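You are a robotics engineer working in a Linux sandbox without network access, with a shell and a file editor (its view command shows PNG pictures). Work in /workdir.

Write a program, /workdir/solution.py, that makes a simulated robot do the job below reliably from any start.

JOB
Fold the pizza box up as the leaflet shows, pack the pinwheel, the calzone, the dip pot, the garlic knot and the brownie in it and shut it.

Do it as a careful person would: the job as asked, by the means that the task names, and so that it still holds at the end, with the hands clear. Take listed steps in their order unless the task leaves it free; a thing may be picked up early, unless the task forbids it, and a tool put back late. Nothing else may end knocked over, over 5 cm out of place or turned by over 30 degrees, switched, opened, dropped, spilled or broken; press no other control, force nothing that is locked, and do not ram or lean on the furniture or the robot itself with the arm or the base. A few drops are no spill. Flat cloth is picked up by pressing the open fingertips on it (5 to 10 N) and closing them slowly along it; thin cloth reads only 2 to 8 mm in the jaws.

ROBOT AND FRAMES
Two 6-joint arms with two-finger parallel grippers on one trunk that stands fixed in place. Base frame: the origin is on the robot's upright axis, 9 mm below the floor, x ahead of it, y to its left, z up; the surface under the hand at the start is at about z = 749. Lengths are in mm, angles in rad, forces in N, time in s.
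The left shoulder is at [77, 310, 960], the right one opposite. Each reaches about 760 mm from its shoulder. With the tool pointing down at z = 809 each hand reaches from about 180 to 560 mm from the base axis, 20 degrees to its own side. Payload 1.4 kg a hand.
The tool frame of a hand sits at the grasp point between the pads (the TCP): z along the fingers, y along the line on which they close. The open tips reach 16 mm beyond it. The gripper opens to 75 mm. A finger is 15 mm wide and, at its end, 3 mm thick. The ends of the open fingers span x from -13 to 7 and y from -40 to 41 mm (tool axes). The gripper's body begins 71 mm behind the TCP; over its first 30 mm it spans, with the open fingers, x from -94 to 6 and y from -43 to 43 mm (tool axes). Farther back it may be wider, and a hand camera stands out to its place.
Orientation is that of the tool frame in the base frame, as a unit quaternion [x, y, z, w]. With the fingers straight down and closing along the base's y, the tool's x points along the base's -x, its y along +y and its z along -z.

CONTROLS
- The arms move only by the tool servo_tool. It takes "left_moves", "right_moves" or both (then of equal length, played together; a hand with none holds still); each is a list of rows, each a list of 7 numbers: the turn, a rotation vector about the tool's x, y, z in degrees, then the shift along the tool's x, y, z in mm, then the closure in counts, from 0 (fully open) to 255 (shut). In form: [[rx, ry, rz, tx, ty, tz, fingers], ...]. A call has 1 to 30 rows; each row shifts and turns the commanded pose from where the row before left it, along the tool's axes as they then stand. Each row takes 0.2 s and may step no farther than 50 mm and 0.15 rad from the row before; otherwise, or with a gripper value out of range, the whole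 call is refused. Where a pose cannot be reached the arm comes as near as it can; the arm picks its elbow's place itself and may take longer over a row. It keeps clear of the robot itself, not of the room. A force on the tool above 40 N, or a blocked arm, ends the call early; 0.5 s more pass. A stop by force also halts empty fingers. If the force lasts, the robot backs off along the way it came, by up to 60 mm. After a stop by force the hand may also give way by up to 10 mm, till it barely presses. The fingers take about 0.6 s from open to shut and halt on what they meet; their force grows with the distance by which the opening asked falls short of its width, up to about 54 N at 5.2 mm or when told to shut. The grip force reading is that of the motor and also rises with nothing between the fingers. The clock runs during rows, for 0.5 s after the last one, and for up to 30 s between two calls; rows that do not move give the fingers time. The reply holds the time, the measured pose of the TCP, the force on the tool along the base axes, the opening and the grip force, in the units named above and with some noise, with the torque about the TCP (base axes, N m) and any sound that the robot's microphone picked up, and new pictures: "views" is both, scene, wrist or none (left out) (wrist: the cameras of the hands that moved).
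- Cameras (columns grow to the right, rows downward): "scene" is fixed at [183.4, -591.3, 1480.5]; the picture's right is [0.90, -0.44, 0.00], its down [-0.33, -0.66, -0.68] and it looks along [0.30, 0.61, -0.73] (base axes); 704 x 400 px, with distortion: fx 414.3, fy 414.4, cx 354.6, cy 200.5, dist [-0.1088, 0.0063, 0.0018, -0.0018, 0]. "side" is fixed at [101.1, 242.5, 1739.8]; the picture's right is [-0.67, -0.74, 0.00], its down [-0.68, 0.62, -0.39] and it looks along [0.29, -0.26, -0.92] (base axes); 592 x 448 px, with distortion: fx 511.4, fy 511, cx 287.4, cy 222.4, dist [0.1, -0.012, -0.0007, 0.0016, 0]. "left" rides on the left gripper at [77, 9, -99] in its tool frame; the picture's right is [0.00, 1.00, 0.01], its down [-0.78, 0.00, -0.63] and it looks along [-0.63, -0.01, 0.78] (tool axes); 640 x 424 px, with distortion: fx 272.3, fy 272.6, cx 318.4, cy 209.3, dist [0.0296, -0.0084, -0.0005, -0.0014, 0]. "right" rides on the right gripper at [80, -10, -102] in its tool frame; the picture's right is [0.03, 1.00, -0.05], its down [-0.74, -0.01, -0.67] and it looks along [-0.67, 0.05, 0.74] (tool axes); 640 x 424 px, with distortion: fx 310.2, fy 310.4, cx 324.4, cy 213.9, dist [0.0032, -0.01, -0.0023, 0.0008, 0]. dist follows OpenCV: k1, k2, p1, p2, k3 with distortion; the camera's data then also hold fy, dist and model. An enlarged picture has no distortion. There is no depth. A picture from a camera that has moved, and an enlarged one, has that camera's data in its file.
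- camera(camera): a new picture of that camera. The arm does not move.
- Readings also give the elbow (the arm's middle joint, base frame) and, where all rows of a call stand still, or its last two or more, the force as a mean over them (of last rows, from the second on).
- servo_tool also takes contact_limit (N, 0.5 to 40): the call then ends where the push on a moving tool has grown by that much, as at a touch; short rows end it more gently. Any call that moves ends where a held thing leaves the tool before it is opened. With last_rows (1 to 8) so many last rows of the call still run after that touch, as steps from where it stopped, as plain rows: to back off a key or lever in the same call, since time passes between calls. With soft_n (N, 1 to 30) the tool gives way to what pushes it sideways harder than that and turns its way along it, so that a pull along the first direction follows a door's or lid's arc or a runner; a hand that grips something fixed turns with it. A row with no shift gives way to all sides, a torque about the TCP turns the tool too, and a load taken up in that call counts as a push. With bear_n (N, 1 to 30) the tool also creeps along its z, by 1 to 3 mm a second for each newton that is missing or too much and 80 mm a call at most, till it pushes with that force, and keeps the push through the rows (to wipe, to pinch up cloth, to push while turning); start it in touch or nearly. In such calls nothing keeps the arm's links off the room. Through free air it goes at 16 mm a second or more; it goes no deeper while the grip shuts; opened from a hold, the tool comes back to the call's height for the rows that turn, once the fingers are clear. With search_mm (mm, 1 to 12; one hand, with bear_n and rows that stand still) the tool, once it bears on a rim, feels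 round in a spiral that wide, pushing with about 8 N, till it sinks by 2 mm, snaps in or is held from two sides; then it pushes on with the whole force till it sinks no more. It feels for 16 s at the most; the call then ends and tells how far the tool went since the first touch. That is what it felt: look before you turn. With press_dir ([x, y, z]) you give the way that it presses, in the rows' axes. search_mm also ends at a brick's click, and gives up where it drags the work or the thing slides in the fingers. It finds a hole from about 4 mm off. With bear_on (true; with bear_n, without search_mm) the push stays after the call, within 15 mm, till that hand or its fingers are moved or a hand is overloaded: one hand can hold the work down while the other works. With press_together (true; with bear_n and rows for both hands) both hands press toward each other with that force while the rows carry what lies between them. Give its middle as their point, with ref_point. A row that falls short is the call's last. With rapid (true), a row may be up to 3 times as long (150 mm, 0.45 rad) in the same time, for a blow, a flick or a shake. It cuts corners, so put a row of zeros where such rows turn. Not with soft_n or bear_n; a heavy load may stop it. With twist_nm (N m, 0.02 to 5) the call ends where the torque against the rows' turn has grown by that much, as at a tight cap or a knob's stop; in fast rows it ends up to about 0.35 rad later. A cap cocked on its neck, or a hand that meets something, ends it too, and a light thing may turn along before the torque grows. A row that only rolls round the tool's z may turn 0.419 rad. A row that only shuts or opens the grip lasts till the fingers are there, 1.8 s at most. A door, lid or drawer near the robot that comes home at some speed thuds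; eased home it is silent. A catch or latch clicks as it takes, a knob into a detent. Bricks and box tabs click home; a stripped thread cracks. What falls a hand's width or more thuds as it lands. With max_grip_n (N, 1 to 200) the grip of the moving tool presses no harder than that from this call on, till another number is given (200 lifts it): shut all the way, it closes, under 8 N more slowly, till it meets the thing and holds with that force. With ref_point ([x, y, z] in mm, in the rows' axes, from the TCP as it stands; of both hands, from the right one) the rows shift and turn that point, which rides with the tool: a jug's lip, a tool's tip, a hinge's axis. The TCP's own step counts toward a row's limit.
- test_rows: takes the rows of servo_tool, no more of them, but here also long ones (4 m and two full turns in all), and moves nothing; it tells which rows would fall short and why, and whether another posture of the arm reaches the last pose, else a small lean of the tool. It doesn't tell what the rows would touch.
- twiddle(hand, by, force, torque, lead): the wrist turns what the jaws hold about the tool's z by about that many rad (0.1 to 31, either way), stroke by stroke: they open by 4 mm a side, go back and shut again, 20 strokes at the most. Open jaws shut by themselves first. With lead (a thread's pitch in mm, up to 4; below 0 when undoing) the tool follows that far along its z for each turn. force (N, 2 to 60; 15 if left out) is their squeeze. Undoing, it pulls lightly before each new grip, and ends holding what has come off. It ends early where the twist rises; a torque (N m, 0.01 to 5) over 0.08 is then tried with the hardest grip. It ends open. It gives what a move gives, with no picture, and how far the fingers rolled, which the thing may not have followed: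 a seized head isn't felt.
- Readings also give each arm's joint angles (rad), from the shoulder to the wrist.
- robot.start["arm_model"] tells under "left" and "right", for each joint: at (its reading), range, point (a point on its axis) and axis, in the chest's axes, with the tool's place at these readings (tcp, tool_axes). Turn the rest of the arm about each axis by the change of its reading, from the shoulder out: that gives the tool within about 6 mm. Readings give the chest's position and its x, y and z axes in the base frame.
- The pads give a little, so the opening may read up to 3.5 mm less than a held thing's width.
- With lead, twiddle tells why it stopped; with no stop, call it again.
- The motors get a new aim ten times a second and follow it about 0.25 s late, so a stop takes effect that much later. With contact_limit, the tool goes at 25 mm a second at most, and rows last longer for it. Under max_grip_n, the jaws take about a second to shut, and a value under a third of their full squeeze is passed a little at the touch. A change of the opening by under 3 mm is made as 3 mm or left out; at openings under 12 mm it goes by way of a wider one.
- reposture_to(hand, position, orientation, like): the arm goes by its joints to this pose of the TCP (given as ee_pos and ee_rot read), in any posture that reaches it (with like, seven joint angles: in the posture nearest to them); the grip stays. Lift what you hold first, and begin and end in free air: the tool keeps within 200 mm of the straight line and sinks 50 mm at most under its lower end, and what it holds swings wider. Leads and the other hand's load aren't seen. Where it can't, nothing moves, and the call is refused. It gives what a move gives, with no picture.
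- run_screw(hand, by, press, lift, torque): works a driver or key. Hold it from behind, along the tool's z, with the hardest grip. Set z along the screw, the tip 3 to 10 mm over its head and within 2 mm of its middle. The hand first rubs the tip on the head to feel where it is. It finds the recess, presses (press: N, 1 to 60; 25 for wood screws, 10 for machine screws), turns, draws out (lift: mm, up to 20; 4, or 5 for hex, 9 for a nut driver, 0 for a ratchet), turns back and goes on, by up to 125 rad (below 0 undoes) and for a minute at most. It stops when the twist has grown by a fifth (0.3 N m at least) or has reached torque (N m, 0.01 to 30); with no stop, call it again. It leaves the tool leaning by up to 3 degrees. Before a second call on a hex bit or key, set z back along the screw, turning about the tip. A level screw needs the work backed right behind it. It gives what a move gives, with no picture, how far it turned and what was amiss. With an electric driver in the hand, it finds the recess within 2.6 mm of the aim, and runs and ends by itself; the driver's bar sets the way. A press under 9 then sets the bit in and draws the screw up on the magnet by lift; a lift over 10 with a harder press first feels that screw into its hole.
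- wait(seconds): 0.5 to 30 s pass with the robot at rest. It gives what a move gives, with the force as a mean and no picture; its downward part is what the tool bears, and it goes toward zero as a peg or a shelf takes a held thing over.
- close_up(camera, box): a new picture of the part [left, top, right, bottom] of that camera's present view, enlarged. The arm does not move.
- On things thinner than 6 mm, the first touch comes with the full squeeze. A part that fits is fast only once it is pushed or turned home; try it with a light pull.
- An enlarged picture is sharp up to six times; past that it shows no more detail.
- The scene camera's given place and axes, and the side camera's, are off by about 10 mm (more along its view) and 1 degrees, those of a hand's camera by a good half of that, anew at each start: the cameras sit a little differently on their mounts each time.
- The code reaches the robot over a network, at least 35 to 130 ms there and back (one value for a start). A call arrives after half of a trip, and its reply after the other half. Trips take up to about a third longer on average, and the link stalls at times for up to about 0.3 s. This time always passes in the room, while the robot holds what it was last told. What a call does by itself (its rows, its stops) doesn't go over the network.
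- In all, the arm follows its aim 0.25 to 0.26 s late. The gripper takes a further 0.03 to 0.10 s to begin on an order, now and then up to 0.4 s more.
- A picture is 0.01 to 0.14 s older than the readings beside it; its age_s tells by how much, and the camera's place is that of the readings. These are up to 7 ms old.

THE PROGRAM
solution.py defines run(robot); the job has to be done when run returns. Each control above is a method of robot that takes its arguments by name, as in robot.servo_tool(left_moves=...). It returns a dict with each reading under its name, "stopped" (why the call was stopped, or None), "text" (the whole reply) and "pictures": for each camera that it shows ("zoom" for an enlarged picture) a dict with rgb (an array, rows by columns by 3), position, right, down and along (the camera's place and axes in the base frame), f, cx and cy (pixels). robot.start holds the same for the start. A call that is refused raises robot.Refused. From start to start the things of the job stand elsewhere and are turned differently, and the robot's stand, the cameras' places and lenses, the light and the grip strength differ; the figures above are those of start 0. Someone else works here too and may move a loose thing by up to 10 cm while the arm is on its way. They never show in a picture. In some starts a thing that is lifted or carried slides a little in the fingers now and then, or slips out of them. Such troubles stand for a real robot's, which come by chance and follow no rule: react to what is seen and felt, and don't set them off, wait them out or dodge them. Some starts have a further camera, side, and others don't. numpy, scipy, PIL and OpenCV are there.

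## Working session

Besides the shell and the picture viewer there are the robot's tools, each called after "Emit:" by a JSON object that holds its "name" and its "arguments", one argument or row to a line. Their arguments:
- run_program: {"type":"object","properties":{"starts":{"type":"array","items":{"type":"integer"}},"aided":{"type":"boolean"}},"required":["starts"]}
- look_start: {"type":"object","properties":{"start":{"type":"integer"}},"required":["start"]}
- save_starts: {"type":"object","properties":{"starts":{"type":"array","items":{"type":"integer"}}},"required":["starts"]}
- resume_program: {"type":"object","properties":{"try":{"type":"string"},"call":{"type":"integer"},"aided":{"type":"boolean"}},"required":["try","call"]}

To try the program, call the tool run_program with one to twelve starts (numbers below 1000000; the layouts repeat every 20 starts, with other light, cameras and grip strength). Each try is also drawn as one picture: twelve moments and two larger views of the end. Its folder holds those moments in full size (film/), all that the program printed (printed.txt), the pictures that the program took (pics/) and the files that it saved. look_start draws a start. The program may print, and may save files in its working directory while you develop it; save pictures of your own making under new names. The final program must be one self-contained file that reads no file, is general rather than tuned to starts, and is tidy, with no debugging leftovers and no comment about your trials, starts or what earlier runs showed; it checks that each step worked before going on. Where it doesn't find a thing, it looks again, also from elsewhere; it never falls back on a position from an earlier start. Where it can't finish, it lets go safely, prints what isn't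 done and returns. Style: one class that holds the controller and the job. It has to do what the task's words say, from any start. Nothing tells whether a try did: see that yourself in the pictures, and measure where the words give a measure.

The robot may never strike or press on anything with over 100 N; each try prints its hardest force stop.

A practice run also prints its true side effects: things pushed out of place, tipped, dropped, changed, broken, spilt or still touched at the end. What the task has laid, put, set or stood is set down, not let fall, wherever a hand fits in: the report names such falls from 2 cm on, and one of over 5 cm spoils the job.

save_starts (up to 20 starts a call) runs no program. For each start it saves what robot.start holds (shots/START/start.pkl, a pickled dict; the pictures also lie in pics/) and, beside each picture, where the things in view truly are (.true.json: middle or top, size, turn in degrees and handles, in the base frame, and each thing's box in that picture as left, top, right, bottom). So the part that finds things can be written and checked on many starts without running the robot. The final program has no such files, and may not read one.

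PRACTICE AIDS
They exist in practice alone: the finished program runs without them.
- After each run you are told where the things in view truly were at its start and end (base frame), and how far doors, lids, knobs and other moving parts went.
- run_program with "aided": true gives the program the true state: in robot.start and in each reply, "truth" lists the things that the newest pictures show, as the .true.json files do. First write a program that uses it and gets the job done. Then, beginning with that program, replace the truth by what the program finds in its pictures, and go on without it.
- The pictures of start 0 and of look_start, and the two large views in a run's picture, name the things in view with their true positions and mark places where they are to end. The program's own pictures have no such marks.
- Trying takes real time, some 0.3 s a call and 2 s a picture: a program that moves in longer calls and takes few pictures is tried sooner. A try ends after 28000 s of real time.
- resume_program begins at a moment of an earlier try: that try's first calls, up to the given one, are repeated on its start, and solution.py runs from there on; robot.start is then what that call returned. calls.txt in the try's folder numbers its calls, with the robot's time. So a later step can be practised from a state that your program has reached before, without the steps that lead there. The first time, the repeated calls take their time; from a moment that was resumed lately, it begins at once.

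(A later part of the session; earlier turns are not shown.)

```bash
cd /workdir && cat src/a_head.py src/b_routines.py
```

```text
"""Fold a pizza box from its flat blank, pack five pieces of food in it and shut it.

Lengths are in mm. The box frame has its origin on the table under the middle of the
base, x across the box (away from the robot), y toward the lid and z up.
"""
import re
from contextlib import suppress
from itertools import product

import cv2
import numpy as np
from scipy.ndimage import map_coordinates
from scipy.optimize import least_squares
from scipy.spatial.distance import cdist
from scipy.spatial.transform import Rotation

SIDE = {"left": 1.0, "right": -1.0}
OTHER = {"left": "right", "right": "left"}
ACROSS, ALONG, UP = np.eye(3)
NONE = np.zeros(3)
DOWN = np.diag([-1.0, 1.0, -1.0])
OPEN, SHUT = 75.0, 0.0
ROWS = 30
PLACE = ("x", "y", "z", "yaw")

# The arms: link lengths, joint limits, joint stiffness (N m / rad), friction (rad) and weights (N).
TCP = np.array([44.0, 0.0, 166.3])
TIP = np.array([1.5, 0.0, 15.0])
TIP_CORNERS = np.array([[6.3, -38.5, 14.2], [6.3, 38.5, 14.2]])
LOWER = np.array([-2.5, -1.5, 0.42, -1.535, -1.535, -2.059])
UPPER = np.array([2.5, 2.05, 3.05, 1.535, 1.535, 2.059])
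STIFFNESS = np.array([80.0, 80.0, 80.0, 10.0, 10.0, 10.0])
GEAR_FLEX = 0.09
FRICTION = np.radians([0.4, 1.3, 0.95, 1.25, 1.0, 0.72])
PLATE = (np.array([0.0, 0.0, 821.0]), np.eye(3), np.array([162.0, 440.0, 37.0]))
TRUNK = (np.array([-55.0, 0.0, 1250.0]), np.eye(3), np.array([55.0, 55.0, 430.0]))
WEIGHTS = 9.81 * np.array([0, 1.47, 0.98, 0.47, 0.4, 0.6])

# What is unknown about an arm, each with its count and expected size.
ARM_ERRORS = {
    "lens": (3, 8.0), "aim": (3, 0.012), "zero": (6, np.radians([1, 1, 1, 4, 4, 4])),
    "shift": (3, 20.0), "lean": (3, 0.02), "sag": (6, np.radians([0, 0.06, 0.06, 0.6, 0.6, 0])),
    "play": (6, 0.002),
}
ERROR_COUNT = sum(count for count, _ in ARM_ERRORS.values())

# The blank: for each panel its parent, a point on its crease, the crease's axis and its outline.
CARD = 3.0


def mirrored(outline):
    return [(-x, y) for x, y in outline[::-1]]


def symmetric(half):
    return half + mirrored(half)


WALL = [(96.5, -98.2), (147.3, -98.2), (147.3, 98.2), (96.5, 98.2)]
FRONT_EAR = [(99.5, -98.2), (99.5, -157.6), (135.2, -157.6), (145.3, -137.6), (145.3, -98.2)]
BACK_EAR = [(145.3, 98.2), (145.3, 136.4), (135.2, 156.4), (99.5, 156.4), (99.5, 98.2)]
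WING = [(92.2, 159.0), (100.6, 160.8), (109.3, 166.1), (117.6, 175.4), (126.1, 188.9),
        (134.7, 205.8), (134.7, 321.5), (92.2, 338.3)]
SLOT = [(34.8, -97.0), (34.8, -92.4), (71.4, -92.4), (71.4, -97.0)]
PANELS = {
    "base": (None, (0, 0), (1, 0), symmetric([(96.5, -101.5), (96.5, 101.5)])),
    "far side": ("base", (96.5, 0), (0, -1), WALL),
    "near side": ("base", (-96.5, 0), (0, 1), mirrored(WALL)),
    "far front ear": ("far side", (122, -98.2), (-1, 0), FRONT_EAR),
    "near front ear": ("near side", (-122, -98.2), (-1, 0), mirrored(FRONT_EAR)),
    "far back ear": ("far side", (122, 98.2), (1, 0), BACK_EAR),
    "near back ear": ("near side", (-122, 98.2), (1, 0), mirrored(BACK_EAR)),
    "front wall": ("base", (0, -101.5), (-1, 0),
                   symmetric([(97.7, -152.6), (97.7, -107.0), (96.5, -101.5)])),
    "wall top": ("front wall", (0, -152.6), (-1, 0), symmetric([(93.5, -159.5), (93.5, -152.6)])),
    "inner wall": ("wall top", (0, -159.5), (-1, 0),
                   symmetric([(36.0, -207.8), (37.5, -210.8), (69.0, -210.8), (70.5, -207.8),
                              (90.5, -207.8), (93.5, -159.5)])),
    "back wall": ("base", (0, 101.5), (1, 0), symmetric([(96.4, 101.5), (96.4, 152.6)])),
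    "lid": ("back wall", (0, 152.6), (1, 0), symmetric([(92.2, 152.6), (92.2, 345.5)])),
    "far wing": ("lid", (92.2, 250), (0, -1), WING),
    "near wing": ("lid", (-92.2, 250), (0, 1), mirrored(WING)),
    "flap": ("lid", (0, 345.5), (1, 0), symmetric([(86.8, 345.5), (75.2, 387.8)])),
}


def ring(radius, z, first=0, last=337.5, count=16):
    angles = np.radians(np.linspace(first, last, count))
    return np.stack([radius * np.cos(angles), radius * np.sin(angles), np.full(count, z)], 1)


# The food: points on the surface of each piece, from the middle of its foot. It is gripped along y.
FOOD = {
    "pinwheel": np.r_[ring(24, 0), ring(25.5, 8), ring(24, 16), ring(19, 19)],
    "calzone": np.r_[ring(37, 2, -10, 190), ring(36, 8, -10, 190), ring(29, 16, -8, 188), ring(14, 23) + [0, 12, 0]] - [0, 15, 0],
    "dip pot": np.r_[ring(22, 0), ring(26, 19), ring(26, 21.5)],
    "garlic knot": np.r_[ring(16, 0), ring(21, 9), ring(17, 17), ring(7, 24)],
    "brownie": np.r_[ring(31, 0, 45, 315, 4), ring(31, 22, 45, 315, 4)],
}
SYMMETRY = {"calzone": 180, "brownie": 90}
GENTLE = 5.5


def about(axis, angle):
    """Turns by angles (rad) about the axis 0, 1 or 2."""
    m, i, j = np.zeros((*np.shape(angle), 3, 3)), (axis + 1) % 3, (axis + 2) % 3
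    m[..., axis, axis] = 1
    m[..., i, i] = m[..., j, j] = np.cos(angle)
    m[..., j, i] = np.sin(angle)
    m[..., i, j] = -m[..., j, i]
    return m


def rx(degrees):
    return about(0, np.radians(degrees))


def ry(degrees):
    return about(1, np.radians(degrees))


def rz(degrees):
    return about(2, np.radians(degrees))


def apply(matrices, vectors):
    return (matrices @ np.asarray(vectors, float)[..., None])[..., 0]


def turned(vector):
    return cv2.Rodrigues(np.asarray(vector, float))[0]


def turn_of(matrix):
    return Rotation.from_matrix(matrix).as_rotvec()


def unit(v):
    return v / np.maximum(np.linalg.norm(v, axis=-1, keepdims=True), 1e-9)


def capped(vector, length):
    return vector / max(1, np.linalg.norm(vector) / length)


def facing(heading, pitch=0.0):
    """Fingers down, their straight edge toward heading; pitch swings the tips that way (degrees)."""
    return rz(heading + 180) @ DOWN @ ry(pitch)


def retreat(axes):
    """The direction between straight up and back along the fingers."""
    return unit(0.4 * UP - axes[..., 2])


def shoulder(hand):
    return np.array([60.0, 300.0 * SIDE[hand], 960.0])


def chain(hand, q):
    """The fingertip's place, the tool's axes, and the places and axes of the six joints."""
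    r0 = about(2, q[..., 0])
    r1, r2, r3 = (r0 @ about(1, q[..., 1:k].sum(-1)) for k in (2, 3, 4))
    r5 = r3 @ about(0, q[..., 4]) @ about(2, q[..., 5])
    none = 0 * r0[..., 0]
    steps = [none + shoulder(hand), 20 * r0[..., 0], 264 * r1[..., 2], r2 @ [-60, 0, 245], 74 * r3[..., 2], none]
    places = np.cumsum(np.stack(steps, -2), -2)
    axes = np.stack([r0[..., 2], r0[..., 1], r0[..., 1], r0[..., 1], r3[..., 0], r5[..., 2]], -2)
    return places[..., 5, :] + r5 @ (TCP + TIP), r5, places, axes


def inverse(hand, tip, axes):
    """The joint angles for a pose of the fingertip; beyond reach the elbow leaves its range."""
    x, y, z = np.moveaxis(tip - axes @ (TCP + TIP) - shoulder(hand), -1, 0)
    swing = np.arctan2(y, x)
    m = about(2, -swing) @ axes
    pitch = np.arctan2(m[..., 0, 2], m[..., 2, 2]) % (2 * np.pi)
    out, rise = np.hypot(x, y) - 20 - 74 * np.sin(pitch), z - 74 * np.cos(pitch)
    fore = np.hypot(60, 245)
    bend = np.arccos(np.clip((out ** 2 + rise ** 2 - 264 ** 2 - fore ** 2) / (2 * 264 * fore), -1, 1))
    upper = np.arctan2(out, rise) - np.arctan2(fore * np.sin(bend), 264 + fore * np.cos(bend))
    elbow = bend + np.arctan2(60, 245)
    return np.stack([swing, upper, elbow, pitch - upper - elbow,
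                     -np.arcsin(np.clip(m[..., 1, 2], -1, 1)), np.arctan2(m[..., 1, 0], m[..., 1, 1])], -1)


def slack(q):
    """How far the nearest joint is from its limit."""
    return np.minimum(q - LOWER, UPPER - q).min(-1)


def overreach(hand, q, force=NONE, torque=NONE):
    """How far beyond q the command lies when the fingertip exerts a force and a torque (N m)."""
    tip, _, places, axes = chain(hand, q)
    torques = apply(np.cross(axes, tip[..., None, :] - places), force) / 1000 + apply(axes, torque)
    return torques * (1 + GEAR_FLEX) / STIFFNESS


def gravity_torques(hand, q):
    _, r, places, axes = chain(hand, q)
    centres = (places[..., [0, 1, 2, 4, 4, 4], :] + places[..., [0, 2, 3, 4, 4, 4], :]) / 2
    centres += np.array([0, 0, 0, 0, 10, 75])[:, None] * r[..., None, :, 2]
    beyond = np.triu(np.ones((6, 6))) * WEIGHTS
    levers = beyond @ centres - beyond.sum(1)[:, None] * places
    return (axes[..., 1] * levers[..., 0] - axes[..., 0] * levers[..., 1]) / 1000


def reading_error(hand, q, errors):
    """By how much the true joint angles q exceed what the motors read."""
    tip, turn, places, axes = chain(hand, q)
    rates = np.concatenate([np.cross(axes, (tip - turn @ TIP)[..., None, :] - places) / 1000, axes], -1)
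    damped = np.linalg.inv(np.swapaxes(rates, -1, -2) @ rates + 0.0004 * np.eye(6))
    shift = apply(rates, damped[..., :3] @ errors["shift"]) / 1000
    shift /= np.maximum(np.abs(shift).max(-1, keepdims=True) / 0.15, 1)
    return errors["zero"] + errors["sag"] * gravity_torques(hand, q) + shift


def true_pose(hand, q, errors, lag=0.0):
    """Where the fingertip truly is when the motors read q."""
    true = q
    for _ in range(5):
        true = q + reading_error(hand, true, errors)
    tip, axes, _, _ = chain(hand, true + errors["play"] * lag)
    lean = turned(errors["lean"])
    return (tip - shoulder(hand)) @ lean.T + shoulder(hand), lean @ axes


def unpack_errors(vector):
    errors, at = {}, 0
    for name, (count, size) in ARM_ERRORS.items():
        errors[name] = vector[at:at + count] * size
        at += count
    return errors


def between(start, stops, step, turn):
    """Poses from start through the stops, at most step (mm) and turn (rad) apart."""
    p, r = start[:2]
    poses = []
    for stop in stops:
        p1, r1 = np.asarray(stop[0], float), stop[1]
        vector = turn_of(r.T @ r1)
        n = max(1, int(np.ceil(max(np.linalg.norm(p1 - p) / step, np.linalg.norm(vector) / turn))))
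        poses += [(p + (p1 - p) * k / n, r @ turned(vector * k / n), *stop[2:]) for k in range(1, n + 1)]
        p, r = p1, r1
    return poses


def panel_frames(box):
    """For each panel the turn and shift that take it from the flat blank to where it is."""
    frames = {"base": (rz(box["yaw"]), np.array([box["x"], box["y"], box["z"]]))}
    for name, (parent, point, axis, _) in PANELS.items():
        if parent:
            r0, t0 = frames[parent]
            fold = turned(np.radians(box[name]) * np.array([*axis, 0.0]))
            pivot = np.array([*point, CARD / 2])
            frames[name] = (r0 @ fold, t0 + r0 @ (pivot - fold @ pivot))
    return frames


def rod(first, last, count):
    return np.linspace(first, last, count)


FINGER_BALLS = np.concatenate([
    rod((5, 1, 14, 2), (-1, 10, -48, 8), 9), rod((-2, 1, 14, 2), (-38, 7, -30, 7), 7),
    rod((-48, 8, -37, 7), (-84, 11, -54, 8), 4), rod((-3, 15, -62, 10), (-85, 15, -62, 10), 7),
    rod((-6, 5, -8, 5), (-24, 11, -42, 11), 4)])
BODY_BALLS = np.concatenate([
    *(rod((x, -30, -83, 12), (x, 30, -83, 12), 4) for x in (-82, -44, -6)),
    rod((-44, 0, -110, 29), (-44, 0, -150, 29), 3), rod((0, 0, -102, 7), (75, 0, -113, 7), 7),
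    [(90, 0, -115, 17)]])
UPPER_ARM = 7


def hand_balls(tip, axes, width):
    """Balls (centre and radius) that fill the fingers, the gripper and its camera."""
    finger = FINGER_BALLS + [0, width / 2, 0, 0]
    balls = np.concatenate([finger, finger * [1, -1, 1, 1], BODY_BALLS])
    centres = tip[..., None, :] + (balls[:, :3] - TIP) @ np.swapaxes(axes, -1, -2)
    return np.concatenate([centres, np.broadcast_to(balls[:, 3:], (*centres.shape[:-1], 1))], -1)


def arm_balls(hand, tip, axes, width):
    """The balls of a hand and those of its arm."""
    _, _, places, turns = chain(hand, inverse(hand, tip, axes))
    _, top, elbow, wrist, hub, _ = np.moveaxis(places, -2, 0)
    centres = np.concatenate([rod(hub, hub - 72 * turns[..., 4, :], 3), rod(wrist, elbow, 7),
                              rod(elbow, top, UPPER_ARM - 1), [top - 60 * UP]])
    radii = np.broadcast_to([33] * 3 + [46] + [35] * 6 + [45] * UPPER_ARM, (*tip.shape[:-1], len(centres)))
    return np.concatenate([hand_balls(tip, axes, width),
                           np.concatenate([np.moveaxis(centres, 0, -2), radii[..., None]], -1)], -2)


def food_points(name, piece):
    """The surface of a piece of food that is given by its x, y, z, yaw and scale."""
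    return piece[..., None, :3] + piece[..., 4, None, None] * FOOD[name] @ np.swapaxes(rz(piece[..., 3]), -1, -2)


def food_balls(name, piece):
    """Balls that fill a piece of food."""
    normals, limits = hull_lines(FOOD[name][:, :2])
    spokes = ring(1, 0)
    reach = np.min((limits - 11) / np.maximum(spokes[:, :2] @ normals.T, 1e-6), 1, keepdims=True)
    centres = np.r_[spokes * reach, [NONE]] + 13 * UP
    centres = piece[..., None, :3] + piece[..., 4, None, None] * centres @ np.swapaxes(rz(piece[..., 3]), -1, -2)
    return np.concatenate([centres, np.full((*centres.shape[:-1], 1), 11.0)], -1)


def block_gaps(balls, block):
    """How far balls are from a block, given by its middle, axes and half sizes."""
    middle, axes, half = block
    out = np.abs((balls[..., :3] - middle) @ axes) - half
    return np.linalg.norm(np.maximum(out, 0), axis=-1) + np.minimum(out.max(-1), 0) - balls[..., 3]


def hull_lines(outline):
    corners = cv2.convexHull(np.float32(outline))[:, 0].astype(float)
    normals = unit(np.roll(corners, -1, 0) - corners)[:, ::-1] * [1, -1]
    return normals, np.sum(normals * corners, 1)


HULLS = {name: hull_lines(panel[3]) for name, panel in PANELS.items()}


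def panel_gaps(balls, frames, name):
    """How far balls are from one panel of the box."""
    flat = (balls[..., :3] - frames[name][1]) @ frames[name][0]
    beside = np.max(flat[..., :2] @ HULLS[name][0].T - HULLS[name][1], -1)
    above = np.abs(flat[..., 2] - CARD / 2) - CARD / 2
    return np.hypot(np.maximum(beside, 0), np.maximum(above, 0)) - balls[..., 3]


def ball_gaps(balls, others):
    """How far balls are from the nearest of some others."""
    gaps = cdist(balls[..., :3].reshape(-1, 3), others[:, :3]) - others[:, 3]
    return gaps.min(1).reshape(balls.shape[:-1]) - balls[..., 3]


def behind_balls(eye, points, balls):
    """Which points are hidden from the eye by balls."""
    centres = balls[..., :3] - eye
    ahead = centres @ unit(points - eye).T
    beside = np.sum(centres ** 2, -1, keepdims=True) - ahead ** 2
    return np.any((beside < balls[..., 3:] ** 2) & (ahead > 40) & (ahead < np.linalg.norm(points - eye, axis=1)), -2)


def project(view, points):
    """The pixels of points in a view, and which of them lie in the picture."""
    d = (np.asarray(points, float) - view["position"]) @ view["axes"]
    depth = np.maximum(d[..., 2], 1.0)
    x, y = np.clip(d[..., 0] / depth, -2, 2), np.clip(d[..., 1] / depth, -2, 2)
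    k1, k2, p1, p2, _ = view["dist"]
    r2 = x * x + y * y
    k = 1 + k1 * r2 + k2 * r2 * r2
    u = view["cx"] + view["f"] * (x * k + 2 * p1 * x * y + p2 * (r2 + 2 * x * x))
    v = view["cy"] + view["fy"] * (y * k + p1 * (r2 + 2 * y * y) + 2 * p2 * x * y)
< truncated lines 358-378 >
... s in np.linspace(2, length - 2, int(max(length - 1.5, 0) / step)):
                point = a + along * s
                beside = tuple(map(float, point + 0.7 * normal))
                if index >= len(shapes) or all(cv2.pointPolygonTest(o, beside, False) < 0 for o in shapes):
                    points.append([*point, CARD])
                    normals.append([*normal, 0.0])
                    owners.append(list(PANELS).index(name))
    return np.array(points), np.array(normals), np.array(owners)


EDGE_POINTS, EDGE_NORMALS, EDGE_OWNERS = cut_edges()


def folded(box, points=EDGE_POINTS, owners=EDGE_OWNERS):
    """Where points of the flat blank are when it is placed and folded as box tells."""
    frames = panel_frames(box)
    turns, shifts = (np.array([frames[name][k] for name in PANELS]) for k in (0, 1))
    return apply(turns[owners], points) + shifts[owners]


# Routines: lists of acts in the box frame. They are first checked for room, then performed.

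def stop(point, axes, contact=TIP, force=NONE, torque=NONE):
    """The fingertip's pose and load when the tool's point contact is at point and exerts a force."""
    offset = axes @ (np.asarray(contact) - TIP)
    return point - offset, axes, np.asarray(force, float), torque + np.cross(offset, force) / 1000


def act(hand, opening, *stops, step=12, rest=0, squeeze=200, firm=0):
    """A hand goes through stops; with firm, it aims up to that much farther to get to each."""
    return {"hand": hand, "opening": opening, "stops": stops, "step": step, "rest": rest,
            "squeeze": squeeze, "firm": firm}


def openers(routine):
    """For each hand in a routine its first act, cut down to the first stop."""
    return {part["hand"]: {**part, "stops": part["stops"][:1]} for part in reversed(routine)}


def arc(degrees):
    """The direction that rises from the box's front over the top to its back."""
    return rx(-degrees) @ -ALONG


def leaning(degrees):
    """Jaws along the box, the hand leaning toward its front."""
    return rx(degrees) @ facing(180)


def outward(hand, pitch=0.0):
    """Jaws across the box, the camera toward the hand's own end of it."""
    return facing(180 - 90 * SIDE[hand], pitch)


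def pressed(hand, y, force, work):
    """Do work while the open fingertips of a hand pin the card to the table."""
    def tips(z, load=0.0):
        return stop((0, y, z), outward(hand, -35), (7, 0, 16), -load * UP)

    return [act(hand, OPEN, tips(90), tips(8), tips(3), tips(3, 3), tips(3, force / 2), tips(3, force), step=15),
            *work, act(hand, OPEN, tips(3, force / 2), tips(3), tips(10), tips(90), step=20)]


def gripping(hand, point, axes):
    """Take hold of an upright wall from above."""
    return [act(hand, 56, stop(point + 75 * UP, axes), stop(point, axes), step=15, rest=1),
            act(hand, SHUT, rest=4)]


def releasing(hand, point, axes):
    return [act(hand, SHUT, stop(point, axes, force=3 * UP), rest=1),
            act(hand, 40, stop(point, axes), stop(point, axes), stop(point + 75 * UP, axes), step=20)]


def pinch_side(hand, name):
    """Start a flat side: one finger drags over the base, so the other presses on the side's edge, and lifts it."""
    out = np.sign(PANELS[name][1][0])
    jaw, axis, y = np.sign(outward(hand)[0, 1] * out), -out * ALONG, 80 * SIDE[hand]

    def outer(x, z, load=0.0):
        return stop((x * out, y, z), ry(4.5 * out) @ outward(hand), (1.5, 37.5 * jaw, 16),
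                    -load * (UP + out * ACROSS * (x < 150)))

    def inner(opening, roll, load, z=3.0):
        moment = min(0.1, roll / 200) if roll > 0 else -0.3 - load / 140
        return stop((min(146 - opening + roll / 10, 95) * out, y, z), ry(-roll * out) @ outward(hand),
                    (1.5, -opening / 2 * jaw, 16), -load * (UP + 0.16 * out * ACROSS), moment * axis)

    lift = zip(69 - 3.2 * np.arange(9), (-2.3, 2.5, 7, 12, 17, 23, 30, 37, 45))
    return pressed(OTHER[hand], -92 * SIDE[hand], 15, [
        act(hand, OPEN, outer(156, 80), outer(156, 5), outer(156, 0, 1), rest=1),
        act(hand, OPEN, outer(147, 0, 2), *(inner(OPEN, -2.3, load) for load in (6, 10, 15, 19)), step=4, rest=1),
        *(act(hand, opening, inner(opening, roll, 19 - roll / 12), rest=int(roll < 0)) for opening, roll in lift),
        act(hand, 47, inner(47, 45, 9), inner(47, 45, 4), inner(47, 45, 0), inner(47, 35, 0, z=15)),
        act(hand, OPEN, inner(60, 25, 0, z=30), outer(156, 80))])


def fold_side(hand, name, box, top):
    """Bend a started side over to the angle top, from where it springs back to upright."""
    out, now = np.sign(PANELS[name][1][0]), min(box[name], 75)
    hinge, aside = np.array([96.5 * out, 55 * SIDE[hand], 1.5]), out * ACROSS
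    contact = (7, 37.5 * np.sign(outward(hand)[0, 1] * out), 16)

    def pad(angle, push=0.0, away=NONE):
        spoke, normal = rz(90 * out) @ arc(angle), rz(90 * out) @ arc(angle + 90)
        roll = ry(out * np.interp(angle, [50, 90], [10, 0]))
        point = 50.8 * spoke - roll @ UP * np.interp(angle, [20, 30, 90], [15, 20, 13]) if angle < 90 else 38 * spoke
        force = push * unit(normal - UP * np.clip(angle / 8 - 17, 0, 1))
        return stop(hinge + point - 1.5 * normal + away, roll @ outward(hand, -25), contact, force)

    return pressed(OTHER[hand], -72 * SIDE[hand], 21, [
        act(hand, OPEN, pad(now, away=14 * aside + 60 * UP), pad(now, away=14 * aside), pad(now, away=-4 * aside)),
        act(hand, OPEN, *(pad(a, np.clip((a - box[name]) / 12, 0, 3.5), -4 * aside * (a < 60))
                          for a in np.arange(135, now + 3, -10)[::-1]), step=6, firm=30),
        act(hand, OPEN, pad(138, 5), pad(141, 7), pad(144, 10), *[pad(top, 14)] * 8, step=5, firm=35),
        act(hand, OPEN, pad(135, 4), *(pad(a) for a in (120, 100, 80, 65)), pad(65, away=60 * UP), step=15)])


def fold_ear(name, box, top):
    """Sweep an ear round its upright crease with the shut fingers while the other hand holds its side."""
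    out, end = np.sign(PANELS[name][1])
    hand = "left" if end > 0 else "right"
    hold, axes = np.array([98 * out, -62 * end, 28]), outward(OTHER[hand], -33)

    def finger(angle, push=0.0, z=28.0):
        turn = rz((angle - 19) * out * end)
        return stop([96.5 * out, 98.2 * end, z] + turn @ (42 * end * ALONG), outward(hand, -26),
                    force=rz(angle * out * end) @ (-push * out * ACROSS))

    start = box[name] - 16
    return [*gripping(OTHER[hand], hold, axes), act(OTHER[hand], SHUT, stop(hold, axes, force=-15 * UP)),
            act(hand, SHUT, finger(start, z=95), finger(start), step=15),
            act(hand, SHUT, *(finger(a, min(2, (a - start - 16) / 10)) for a in np.linspace(start + 20, top, 9)),
                *[finger(top, 2)] * 7, step=10, firm=25),
            act(hand, SHUT, *(finger(a) for a in np.linspace(top, 75, 5)), finger(75, z=95), step=16),
            *releasing(OTHER[hand], hold, axes)]


def side_grip(wall):
    """Where and how the left hand holds the far (1) or the near (-1) side."""
    return np.array([97.0 * wall, 30, 28]), outward("left", -20)


def raise_front(wall):
    """Lift the box by a side to get a finger under the front wall, and bend that up."""
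    (hold, axes), foot = side_grip(wall), np.array([20.0 * wall, -101.5, 1.5])

    def under(point, push=NONE):
        return stop(foot + point, leaning(35), (1.5, -37.5, 15), push)

    return [*gripping("left", hold, axes),
            act("right", OPEN, under((0, -123, 90)), under((0, -123, -0.5)), step=15),
            act("left", SHUT, stop(hold + 28 * UP, axes), step=8, rest=1),
            act("right", OPEN, under((0, -92, -0.5)), under(92 * arc(15)), step=8),
            act("left", SHUT, stop(hold, axes), stop(hold, axes, force=-15 * UP), step=8),
            act("right", OPEN, *(under(90 * arc(a), 1.5 * arc(a + 90)) for a in (30, 45, 60, 75, 88, 96)), step=10, rest=8),
            act("right", OPEN, *(under(90 * arc(a)) for a in (75, 60, 45)), under((0, -150, 70)), step=18),
            *releasing("left", hold, axes)]


def roll_front(wall, box):
    """Push the raised front wall upright and roll its top over the ears, so that it ends between the jaws."""
    (hold, axes), back = side_grip(wall), (1.5, 39, 16)

    def behind(angle, push=0.0, away=NONE):
        point = [0, -105.5, -16.5] + 106.3 * arc(angle) + away
        return stop(point, leaning(np.interp(angle, [40, 70], [24, 10])), back, push * arc(angle + 90))

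    def over(hinge, radius, angle, push):
        point = np.array([0, hinge, 52.6]) + radius * arc(angle) - 3 * arc(angle + 90)
        return stop(point, leaning(min(10, (255 - angle) / 3)), back, push * arc(angle + 90))

    now = np.clip(box["front wall"], 33, 80)
    return [*gripping("left", hold, axes), act("left", SHUT, stop(hold, axes, force=-15 * UP)),
            act("right", OPEN, behind(now, away=[0, -20, 40]), behind(now, away=[0, -20, 0]),
                *(behind(a, 1.5 * (a > now + 10)) for a in np.linspace(now, 90, 5)), step=10),
            act("right", OPEN, *(over(-101.5, 39, a, 3.5) for a in (120, 150, 180, 200, 220)),
                *(over(-94.6, 34, a, 4) for a in (225, 240, 255)), step=8, firm=2),
            act("right", OPEN, stop((0, -112, 14), leaning(0), force=-2 * UP), step=8, rest=1),
            *releasing("left", hold, axes)]


FRONT_GRIP = np.array([0.0, -98.0, 22.0])


def held(work):
    """Do work while the right hand holds the box by its front wall."""
    return [*gripping("right", FRONT_GRIP, leaning(0)),
            act("right", SHUT, stop(FRONT_GRIP, leaning(0), force=-8 * UP, torque=-0.1 * ACROSS)),
            *work, *releasing("right", FRONT_GRIP, leaning(0))]


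def on_lid(wall, lid, along, outside=0.0, x=0.0):
    """A point on the lid, so far from its crease, at these angles of the back wall and the lid."""
    return [x, 101.5, 1.5] + 51.1 * arc(180 - wall) + along * arc(180 - wall - lid) + outside * arc(270 - wall - lid)


def raise_lid(box, x):
    """Tip the box to get a finger under the lid, then swing the back wall and the lid up."""
    def pad(point, opening=OPEN):
        return stop(point, leaning(-35), (1.5, opening / 2, 15))

    def swung(angles, opening):
        return [pad(on_lid(min(a, 90), max(a - 90, 0), 205, x=x), opening) for a in angles]

    if box["back wall"] + box["lid"] < 8:
        work = [act("left", OPEN, pad((x, 405, 80)), pad((x, 405, 4)), step=15),
                act("right", SHUT, stop(FRONT_GRIP + 10 * UP, leaning(9), torque=0.1 * ACROSS), step=5, rest=1),
                act("left", OPEN, pad((x, 364, 4)), *swung([10], OPEN), step=10),
                act("right", SHUT, stop(FRONT_GRIP, leaning(0), force=-10 * UP, torque=-0.12 * ACROSS), step=5)]
    else:
        work = [act("left", OPEN, pad((x, 470, 80)), pad((x, 470, 8)), pad((x, 364, 8)), step=15)]
    return held([*work, act("left", OPEN, *swung([25, 40, 55], OPEN), step=20),
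                 act("left", 40, *swung([70, 90, 105, 118], 40), step=20, rest=20),
                 act("left", 40, *swung([105, 90, 70, 55], 40), pad(on_lid(48, 0, 290, x=x), 40), step=25)])


def fold_lid_edge(name, box, top, tilt):
    """Grip a wing or the flap of the raised lid and turn it round its crease."""
    out = np.sign(PANELS[name][1][0])
    point = np.array([120 * out, 305, 1.5] if out else [0, 362, 1.5])
    fingers = rz(-tilt * (out or -1)) @ -ALONG
    edge = np.cross(fingers, UP) * (out or 1)
    axes = np.stack([edge, np.cross(fingers, edge), fingers], 1)

    def jaws(angle, back=0.0, moment=0.0):
        wall = box["back wall"] if out else np.interp(angle, [0, top], [box["back wall"], 20])
        turn, shift = panel_frames({**box, **dict.fromkeys(PLACE, 0.0), name: angle, "back wall": wall})[name]
        return stop(turn @ (point - back * fingers) + shift, turn @ axes, torque=moment * turn @ [*PANELS[name][2], 0])

    now, end = box[name], 0.57 * top
    return [act("left", OPEN, jaws(now, 80), jaws(now), step=15, rest=1), act("left", SHUT, rest=4),
            act("left", SHUT, *(jaws(a, 0, min(0.15, (a - now) / 130)) for a in np.linspace(now, top, 14)), rest=20),
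            act("left", SHUT, *(jaws(a) for a in np.linspace(top, end, 6))),
            act("left", 45, jaws(end), jaws(end), jaws(end, 80), step=15)]


def shut_lid(box):
    """Swing the lid over; one finger pushes its flap in behind the front wall, the other presses it home."""
    def tip(point, lean, push=0.0, jaw=0.0, press=0.0):
        return stop(point, leaning(lean), (1.5, 17.5 * jaw, 15), push * ALONG - press * UP)

    def on_flap(gap, outside=3.0):
        bend = gap - box["flap"]
        return tip(on_lid(90, 90 - gap, 192.9) + 27 * arc(bend) + outside * arc(90 + bend), 40, jaw=-1)

    wall, lid = box["back wall"], box["lid"]
    behind = [tip(on_lid(wall, lid, 290, 50, 60) + 40 * UP, -60), tip(on_lid(wall, lid, 260, 50, 60), -65),
              tip(on_lid(wall, lid, 170, 45, 50), -65)]
    rise = [tip(on_lid(a, lid, 190 - a * 2 / 3, 3, max(80 - a * 4 / 3, 0)), np.clip(a + lid - 132, -65, -45))
            for a in np.linspace(wall - 7, 90, 5)]
    tuck = [tip((0, y, z), 40, push, -1) for y, z, push in (
        (-101, 84, 2), (-97, 78, 3.5), (-94, 72, 4.5), (-89, 70, 5), (-85, 70, 5), (-82, 69, 5), (-82, 62, 5), (-83, 55, 4.5))]
    home = [tip((0, y, z), lean, push, 1, press) for y, z, lean, push, press in (
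        (-59, 75, 28, 2, 0), (-62, 70, 15, 0, 1), (-63, 61, 4, 0, 2), (-63, 52, -3, 0, 3), (-63, 52, -3, 0, 5))]
    return [act("right", 35, tip((0, -135, 110), 20, jaw=1), tip((0, -120, 40), 35, jaw=1), tip((0, -105, 40), 35, jaw=1)),
            act("left", SHUT, *(behind if wall + lid < 75 else behind[2:]), *rise, step=18),
            act("left", SHUT, *(tip(on_lid(90, a, 130, 3), -45, -1) for a in np.linspace(lid + 8, 68, 7))),
            act("right", 35, tip((0, -150, 60), 35, jaw=1), tip((0, -150, 165), 40, jaw=1), on_flap(26, 15), step=15),
            act("right", 35, on_flap(26), on_flap(17), step=6),
            act("left", SHUT, tip((0, 20, 130), -45), tip((0, 125, 80), -10), tip((0, 120, 38), -10),
                tip((0, 106, 38), -10), step=15),
            act("right", 35, *tuck, *home, *home[-1:] * 4, step=6, firm=12),
            act("right", 35, tip((0, -63, 58), 0, jaw=1), tip((0, -90, 130), 10, jaw=1), step=15),
            act("left", SHUT, tip((0, 130, 40), -10), tip((0, 200, 110), -20), step=20)]


def reaching(hand):
    """Reach into the four corners of the box."""
    return [act(hand, OPEN, *(stop((x, y, 8), facing(180 - 35 * SIDE[hand], -30)) for x in (-20, 50) for y in (-45, 45)))]


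def sliding(x, force=0.0):
    """Set the shut fingertips of both hands on the card."""
    return [act(hand, SHUT, *(stop((x, y, z), facing(180 - turn * SIDE[hand], -12), force=-load * UP)
                              for z, load in ((90, 0), (8, 0), (4, 0), (4, force / 2), (4, force))), step=15)
            for hand, y, turn in (("left", 190, 45), ("right", -50, 70))]
```

```bash
cd /workdir && sed -n 355,382p src/a_head.py; cat src/c_motion.py
```

```text
    k = 1 + k1 * r2 + k2 * r2 * r2
    u = view["cx"] + view["f"] * (x * k + 2 * p1 * x * y + p2 * (r2 + 2 * x * x))
    v = view["cy"] + view["fy"] * (y * k + p1 * (r2 + 2 * y * y) + 2 * p2 * x * y)
    rows, columns = view["rgb"].shape[:2]
    corner = (max(view["cx"], columns - view["cx"]) ** 2 + max(view["cy"], rows - view["cy"]) ** 2)
    inside = (d[..., 2] > 20) & (r2 < 1.6 * corner / view["f"] ** 2)
    return np.stack([u, v], -1), inside & (u > 3) & (u < columns - 4) & (v > 3) & (v < rows - 4)


def sample(image, pixels, order=1):
    return map_coordinates(image, [pixels[..., 1], pixels[..., 0]], order=order, mode="nearest")


def cut_edges(step=3.0):
    """Points along the cut edges of the flat blank, with their outward normals and panels."""
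    outlines = [(name, panel[3]) for name, panel in PANELS.items()]
    shapes = [np.float32(outline) for _, outline in outlines]
    points, normals, owners = [], [], []
    for index, (name, outline) in enumerate(outlines + [("base", SLOT), ("base", mirrored(SLOT))]):
        corners = np.array(outline)
        for a, b in zip(corners, np.roll(corners, -1, 0)):
            length, along = np.linalg.norm(b - a), unit(b - a)
            normal = np.array([along[1], -along[0]])
            for s in np.linspace(2, length - 2, int(max(length - 1.5, 0) / step)):
                point = a + along * s
                beside = tuple(map(float, point + 0.7 * normal))
                if index >= len(shapes) or all(cv2.pointPolygonTest(o, beside, False) < 0 for o in shapes):
                    points.append([*point, CARD])


class Trouble(Exception):
    """A step could not be done as planned."""


class PizzaBoxJob:
    """The controller of the two arms and the job itself."""

    def __init__(self, robot):
        self.robot = robot
        self.reading = robot.start
        self.heard = ""
        self.opening = {hand: OPEN for hand in SIDE}
        self.command = {hand: chain(hand, self.joints(hand))[:2] for hand in SIDE}
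        self.errors = {hand: unpack_errors(np.zeros(ERROR_COUNT)) for hand in SIDE}
        self.friction = {hand: FRICTION.copy() for hand in SIDE}
        self.bias = {hand: np.zeros(6) for hand in SIDE}
        self.fixed, self.mount = {}, {}
        for name, picture in robot.start["pictures"].items():
            view = self.as_view(name, picture)
            if name in SIDE:
                tip, axes = self.command[name]
                self.mount[name] = (axes.T @ (view["position"] - tip), axes.T @ view["axes"])
            else:
                self.fixed[name] = view
        self.box = dict.fromkeys([*PANELS, *PLACE], 0.0)
        self.blocks = {"plate": PLATE, "trunk": TRUNK}
        self.table_edge = None
        self.reserved = []
        self.food = {}
        self.random = np.random.default_rng(0)

    # ------------------------------------------------------------------ moving

    def joints(self, hand):
        """The motors' angles, sharpened by the finer reading of the tool's place."""
        j, s = self.reading[hand + "_joint angles"], -SIDE[hand]
        q = np.array([s * j[0], j[1], j[3], j[4], s * (j[5] - np.pi / 2), s * j[6]])
        axes = chain(hand, q)[1]
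        fine = inverse(hand, self.reading[hand + "_ee_pos"] + axes @ TIP, axes)
        return fine if np.max(np.abs(fine - q)) < 0.02 else q

    def width(self, hand):
        return self.reading[hand + "_gripper_width"]

    def lag(self, hand):
        """How far each motor is from its command."""
        return self.joints(hand) - inverse(hand, *self.command[hand])

    def pose(self, hand):
        """The true place of the fingertip and the true axes of the tool."""
        lag = np.clip(self.lag(hand) / (0.5 * FRICTION), -1, 1)
        flex = GEAR_FLEX * (self.lag(hand) - np.clip(self.lag(hand), -FRICTION, FRICTION))
        return true_pose(hand, self.joints(hand) + flex, self.errors[hand], lag)

    def motor_angles(self, hand, tip, axes):
        """What the motors read when the fingertip truly has this pose."""
        lean = turned(self.errors[hand]["lean"])
        q = inverse(hand, (tip - shoulder(hand)) @ lean + shoulder(hand), lean.T @ axes)
        return q - reading_error(hand, q, self.errors[hand])

    def rows(self, poses):
        """The rows of one call that lead the hands from their commands through poses of the fingertips."""
        moves = {hand + "_moves": [] for hand in poses}
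        for hand, way in poses.items():
            closure = int(round(255 * (1 - self.opening[hand] / OPEN)))
            for (p0, r0), (p1, r1) in zip([self.command[hand], *way], way[:ROWS]):
                row = [*np.degrees(turn_of(r0.T @ r1)), *(r0.T @ (p1 - r1 @ TIP - p0) + TIP)]
                moves[hand + "_moves"].append([*map(float, row), closure])
        return moves

    def reachable(self, poses):
        """Commanded poses in steps that rows can take, drawn back a little where the robot would meet itself."""
        for _ in range(5):
            poses = {hand: between(self.command[hand], way, 46, 0.145) for hand, way in poses.items()}
            count = max(map(len, poses.values()))
            poses = {hand: way + way[-1:] * (count - len(way)) for hand, way in poses.items()}
            verdict = self.robot.test_rows(**self.rows(poses))["text"]
            shorts = re.findall(r"(\w+) hand would fall short: row ([\d, ]+)\(row \d+: (.*?);", verdict)
            if not shorts:
                return poses
            self.note("SHORT", verdict[:110], np.int32(np.degrees(inverse(shorts[0][0], *poses[shorts[0][0]][int(shorts[0][1].split(",")[0]) - 1]))))
            for hand, numbers, reason in shorts:
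                away = 4 * (SIDE[hand] * ALONG if "other arm" in reason else ACROSS)
                for number in numbers.split(","):
                    tip, axes = poses[hand][int(number) - 1]
                    poses[hand][int(number) - 1] = (tip + away, axes)
        raise Trouble(reason)

    def play(self, tracks, squeeze=200):
        """Send lists of commanded joint angles, one entry a row, to one or both arms."""
        reach = LOWER - [0, 0, 0.12, 0, 0, 0]
        poses = {hand: [chain(hand, np.clip(q, reach, UPPER))[:2] for q in tracks[hand]] for hand in tracks}
        while any(poses.values()):
            poses, done = self.reachable(poses), ROWS
            self.reading = self.robot.servo_tool(**self.rows(poses), max_grip_n=squeeze)
            self.command.update({hand: way[:done][-1] for hand, way in poses.items()})
            self.heard += "".join(re.findall(r"heard:.*", self.reading["text"]))
            stopped = self.reading["stopped"] or "".join(re.findall(r".*out of reach", self.reading["text"]))
            if stopped:
                self.command = {hand: chain(hand, self.joints(hand))[:2] for hand in SIDE}
                if "left the tool" not in stopped:
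                    raise Trouble(stopped)
                done = int(re.search(r"\d+", stopped + " 1")[0])
            poses = {hand: way[done:] for hand, way in poses.items()}

    def settle(self, hand):
        """Give a free arm its command outright, so that later rows count from a known pose."""
        tip, axes = self.command[hand]
        self.reading = self.robot.reposture_to(
            hand=hand, position=(tip - axes @ TIP).tolist(), orientation=Rotation.from_matrix(axes).as_quat().tolist(),
            like=[float(angle) for angle in self.reading[hand + "_joint angles"]])

    def lead(self, hand, q, way):
        """What a command needs beyond q for joints that move that way (-1 to 1) to get there."""
        friction = self.friction[hand].copy()
        friction[1] *= 0.3 + 0.075 * abs(gravity_torques(hand, q)[1])
        return friction * way + self.bias[hand]

    def track(self, hand, stops, step, rest):
        """Commands that take the fingertip through stops: place, axes and perhaps force and torque."""
        q0, way, track = self.joints(hand), np.zeros(6), []
        for tip, axes, *load in between(self.pose(hand), stops, step, min(0.12, step / 100)):
            q = self.motor_angles(hand, tip, axes)
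            way = np.clip(way + (q - q0) / np.radians(0.15), -1, 1)
            track.append(q + self.lead(hand, q, way) + overreach(hand, q, *load))
            q0 = q
        return track + (track[-1:] or [inverse(hand, *self.command[hand])]) * rest

    def move(self, hand, *stops, step=20, rest=0, squeeze=200):
        self.play({hand: self.track(hand, stops, step, rest)}, squeeze)

    def insist(self, hand, stops, step, most, squeeze=200, hold=None):
        """Push through stops one by one, aiming up to most farther where the hand falls behind.

        If the other hand holds the work at the stop hold, it resists being dragged, and the stops follow it.
        """
        other, extra, resist = OTHER[hand], NONE, NONE
        anchor = self.pose(other)[0]

        def drift():
            return (self.pose(other)[0] - anchor) * [1, 1, 0]

        for tip, *rest in stops:
            tracks = {hand: self.track(hand, [(tip + drift() + extra, *rest)], step, 0)}
            if hold and np.linalg.norm(drift()) > 3:
                resist = capped(resist - 1.5 * drift(), 30)
                tracks[other] = self.track(other, [(hold[0] + resist, *hold[1:])], 44, 0)[-1:]
            self.play(tracks, squeeze)
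            self.note("   insist", np.int32(np.round(np.r_[(tip + drift() - self.pose(hand)[0]) @ rz(self.box["yaw"]), np.linalg.norm(drift())])))
            if np.linalg.norm(drift()) > 30:
                raise Trouble("the box slides away")
            extra = capped(extra + 0.6 * (tip + drift() - self.pose(hand)[0]), most)

    def surroundings(self, hand, tips, axes, width, load=(), apart=()):
        """How far the arm is from itself, the robot's plate, the tray and the leaflet at these poses."""
        q = self.motor_angles(hand, tips, axes)
        balls = arm_balls(hand, tips, axes, width)
        lower, upper = balls[..., :-UPPER_ARM, :], balls[..., -UPPER_ARM:, :]
        gaps = [block_gaps(lower, block).min(-1) for name, block in self.blocks.items() if name not in apart]
        camera = np.linalg.norm(upper[..., :3] - (tips + axes @ (BODY_BALLS[-1, :3] - TIP))[..., None, :], axis=-1)
        as_read = block_gaps(hand_balls(*chain(hand, q + overreach(hand, q, *load))[:2], width), PLATE)
        return np.min([*gaps, as_read.min(-1) - 2, camera.min(-1) - 66], 0)

    def room(self, hand, tips, axes, *more, **named):
        """As surroundings, and also from the limits of its joints."""
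        q = self.motor_angles(hand, tips, axes)
        limits = np.minimum(150 * slack(q) - 7, 60 * (q[..., 2] - LOWER[2]))
        return np.minimum(self.surroundings(hand, tips, axes, *more, **named), limits)

    def clearance(self, hand, tips, axes, width, other=None):
        """As surroundings, and also from the table, the box and the other arm in its present or a given pose."""
        balls, frames = arm_balls(hand, tips, axes, width), panel_frames(self.box)
        others = arm_balls(OTHER[hand], *(other or self.pose(OTHER[hand]))[:2], self.opening[OTHER[hand]])
        gaps = [panel_gaps(balls, frames, name) for name in PANELS]
        gaps += [ball_gaps(balls, others), balls[..., 2] - balls[..., 3] - self.box["z"] - 25]
        return np.minimum(np.min(gaps, (0, -1)), self.surroundings(hand, tips, axes, width))

    def free_way(self, hand, goal, other=None):
        """Poses that lead to goal along a straight line of the joints, bent round what is in the way."""
        start, width = self.pose(hand), max(self.opening[hand], self.width(hand))
        q0, q1 = inverse(hand, *start), inverse(hand, *goal[:2])
        count = int(max(np.linalg.norm(goal[0] - start[0]) / 28, np.max(np.abs(q1 - q0)) / 0.115)) + 3
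        tips, turns, _, _ = chain(hand, np.linspace(q0, q1, count))
        tips[:, 2] = np.maximum(tips[:, 2], min(start[0][2], goal[0][2]))
        share = np.linspace(0, 1, count)[1:-1, None]
        arches = np.sin(np.pi * share) ** 0.6 * np.c_[1 - share, share]
        ends = self.clearance(hand, tips[[0, -1]], turns[[0, -1]], width, other)
        wanted = np.minimum(np.min(ends + 7 * count * np.c_[share, 1 - share] - 7, 1), 26)
        bulges = np.array([0, 40, 80, 140])[:, None, None] * np.array([UP, UP])
        for spread in (70, 90, 50, 90, 50, 30, 90, 50, 30, 20):
            q = self.motor_angles(hand, tips[1:-1] + arches @ bulges, turns[1:-1] + 0 * bulges[:, :1, None])
            q = inverse(hand, tips[1:-1] + arches @ bulges, turns[1:-1]) + np.clip(q, LOWER + 0.04, UPPER - 0.04) - q
            ways = chain(hand, q)[:2]
            gaps = self.clearance(hand, *ways, width, other)
            lacks = np.maximum(wanted - gaps, 0)
            best = np.argmin(np.sum(lacks ** 2, 1) + np.linalg.norm(bulges, axis=(1, 2)) / 2)
            if lacks[best].max() < 7:
                break
            bulges = bulges[best] + self.random.normal(0, spread, (24, 2, 3)) * (np.arange(24) > 0)[:, None, None]
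        if np.any((lacks[best] > 10) & (gaps[best] < 3)):
            raise Trouble(f"the {hand} arm has no free way")
        return [*zip(ways[0][best], ways[1][best]), goal[:2]]

    def swing(self, goals, rest=0, squeeze=200):
        """Take one or both hands to poses through free air; where their ways cross, one after the other."""
        def balls(hand, *poses):
            return np.concatenate([arm_balls(hand, *pose[:2], OPEN) for pose in poses])

        def go(ways):
            self.play({hand: self.track(hand, way, 44, rest) for hand, way in ways.items()}, squeeze)

        gaps = {hand: ball_gaps(balls(hand, goal), balls(OTHER[hand], self.pose(OTHER[hand]))).min()
                for hand, goal in goals.items()}
        order = sorted(goals, key=gaps.get, reverse=True)
        if len(goals) > 1 and min(gaps.values()) > 25:
            ways = {hand: self.free_way(hand, goal, goals[OTHER[hand]]) for hand, goal in goals.items()}
            if ball_gaps(*(balls(hand, *way[::-2]) for hand, way in ways.items())).min() > 20:
                return go(ways)
        if gaps[order[0]] < 20:
            self.play({OTHER[order[0]]: self.track(OTHER[order[0]], self.free_way(OTHER[order[0]], self.parking(OTHER[order[0]])), 44, 0)})
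        for hand in order:
            go({hand: self.free_way(hand, goals[hand])})

    def parking(self, hand):
        """A pose to the side in which the arm hides little of the table from the scene camera."""
        table = np.array([(x, y, 760.0) for x in range(200, 600, 40) for y in range(-350, 351, 50)])
        poses = [(np.array([x, y * SIDE[hand], 990.0]), facing(180 + turn * SIDE[hand]))
                 for x, y, turn in ((230, 520, 40), (130, 560, 60), (330, 500, 30), (400, 450, 20))]
        return min(poses, key=lambda pose: behind_balls(self.fixed["scene"]["position"], table,
                                                        arm_balls(hand, *pose, OPEN)).sum() // 8)

    def park(self, *hands):
        self.swing({hand: self.parking(hand) for hand in hands})

    def at(self, x, y, z):
        """A point of the box frame in the base frame."""
        return self.along([x, y, z]) + [self.box["x"], self.box["y"], self.box["z"]]

    def along(self, vector):
        """A direction or axes of the box frame in the base frame."""
        return rz(self.box["yaw"]) @ np.asarray(vector, float)

    def local(self, point):
        """A point of the base frame in the box frame."""
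        return (point - self.at(0, 0, 0)) @ rz(self.box["yaw"])

    def placed(self, stops):
        """Stops of the box frame in the base frame."""
        return [(self.at(*tip), *map(self.along, rest)) for tip, *rest in stops]

    def approach(self, routine):
        """Swing the hands to where they begin a routine."""
        firsts = openers(routine)
        self.opening.update({hand: part["opening"] for hand, part in firsts.items()})
        self.swing({hand: self.placed(part["stops"])[0] for hand, part in firsts.items()})

    def perform(self, routine):
        last = {}
        for part in routine:
            hand, stops = part["hand"], self.placed(part["stops"])
            self.opening[hand], last[hand] = part["opening"], stops[-1] if stops else last[hand]
            if part["firm"]:
                self.insist(hand, stops, part["step"], part["firm"], hold=last.get(OTHER[hand]))
            else:
                self.move(hand, *stops, step=part["step"], rest=part["rest"], squeeze=part["squeeze"])
            self.tr(part)
```

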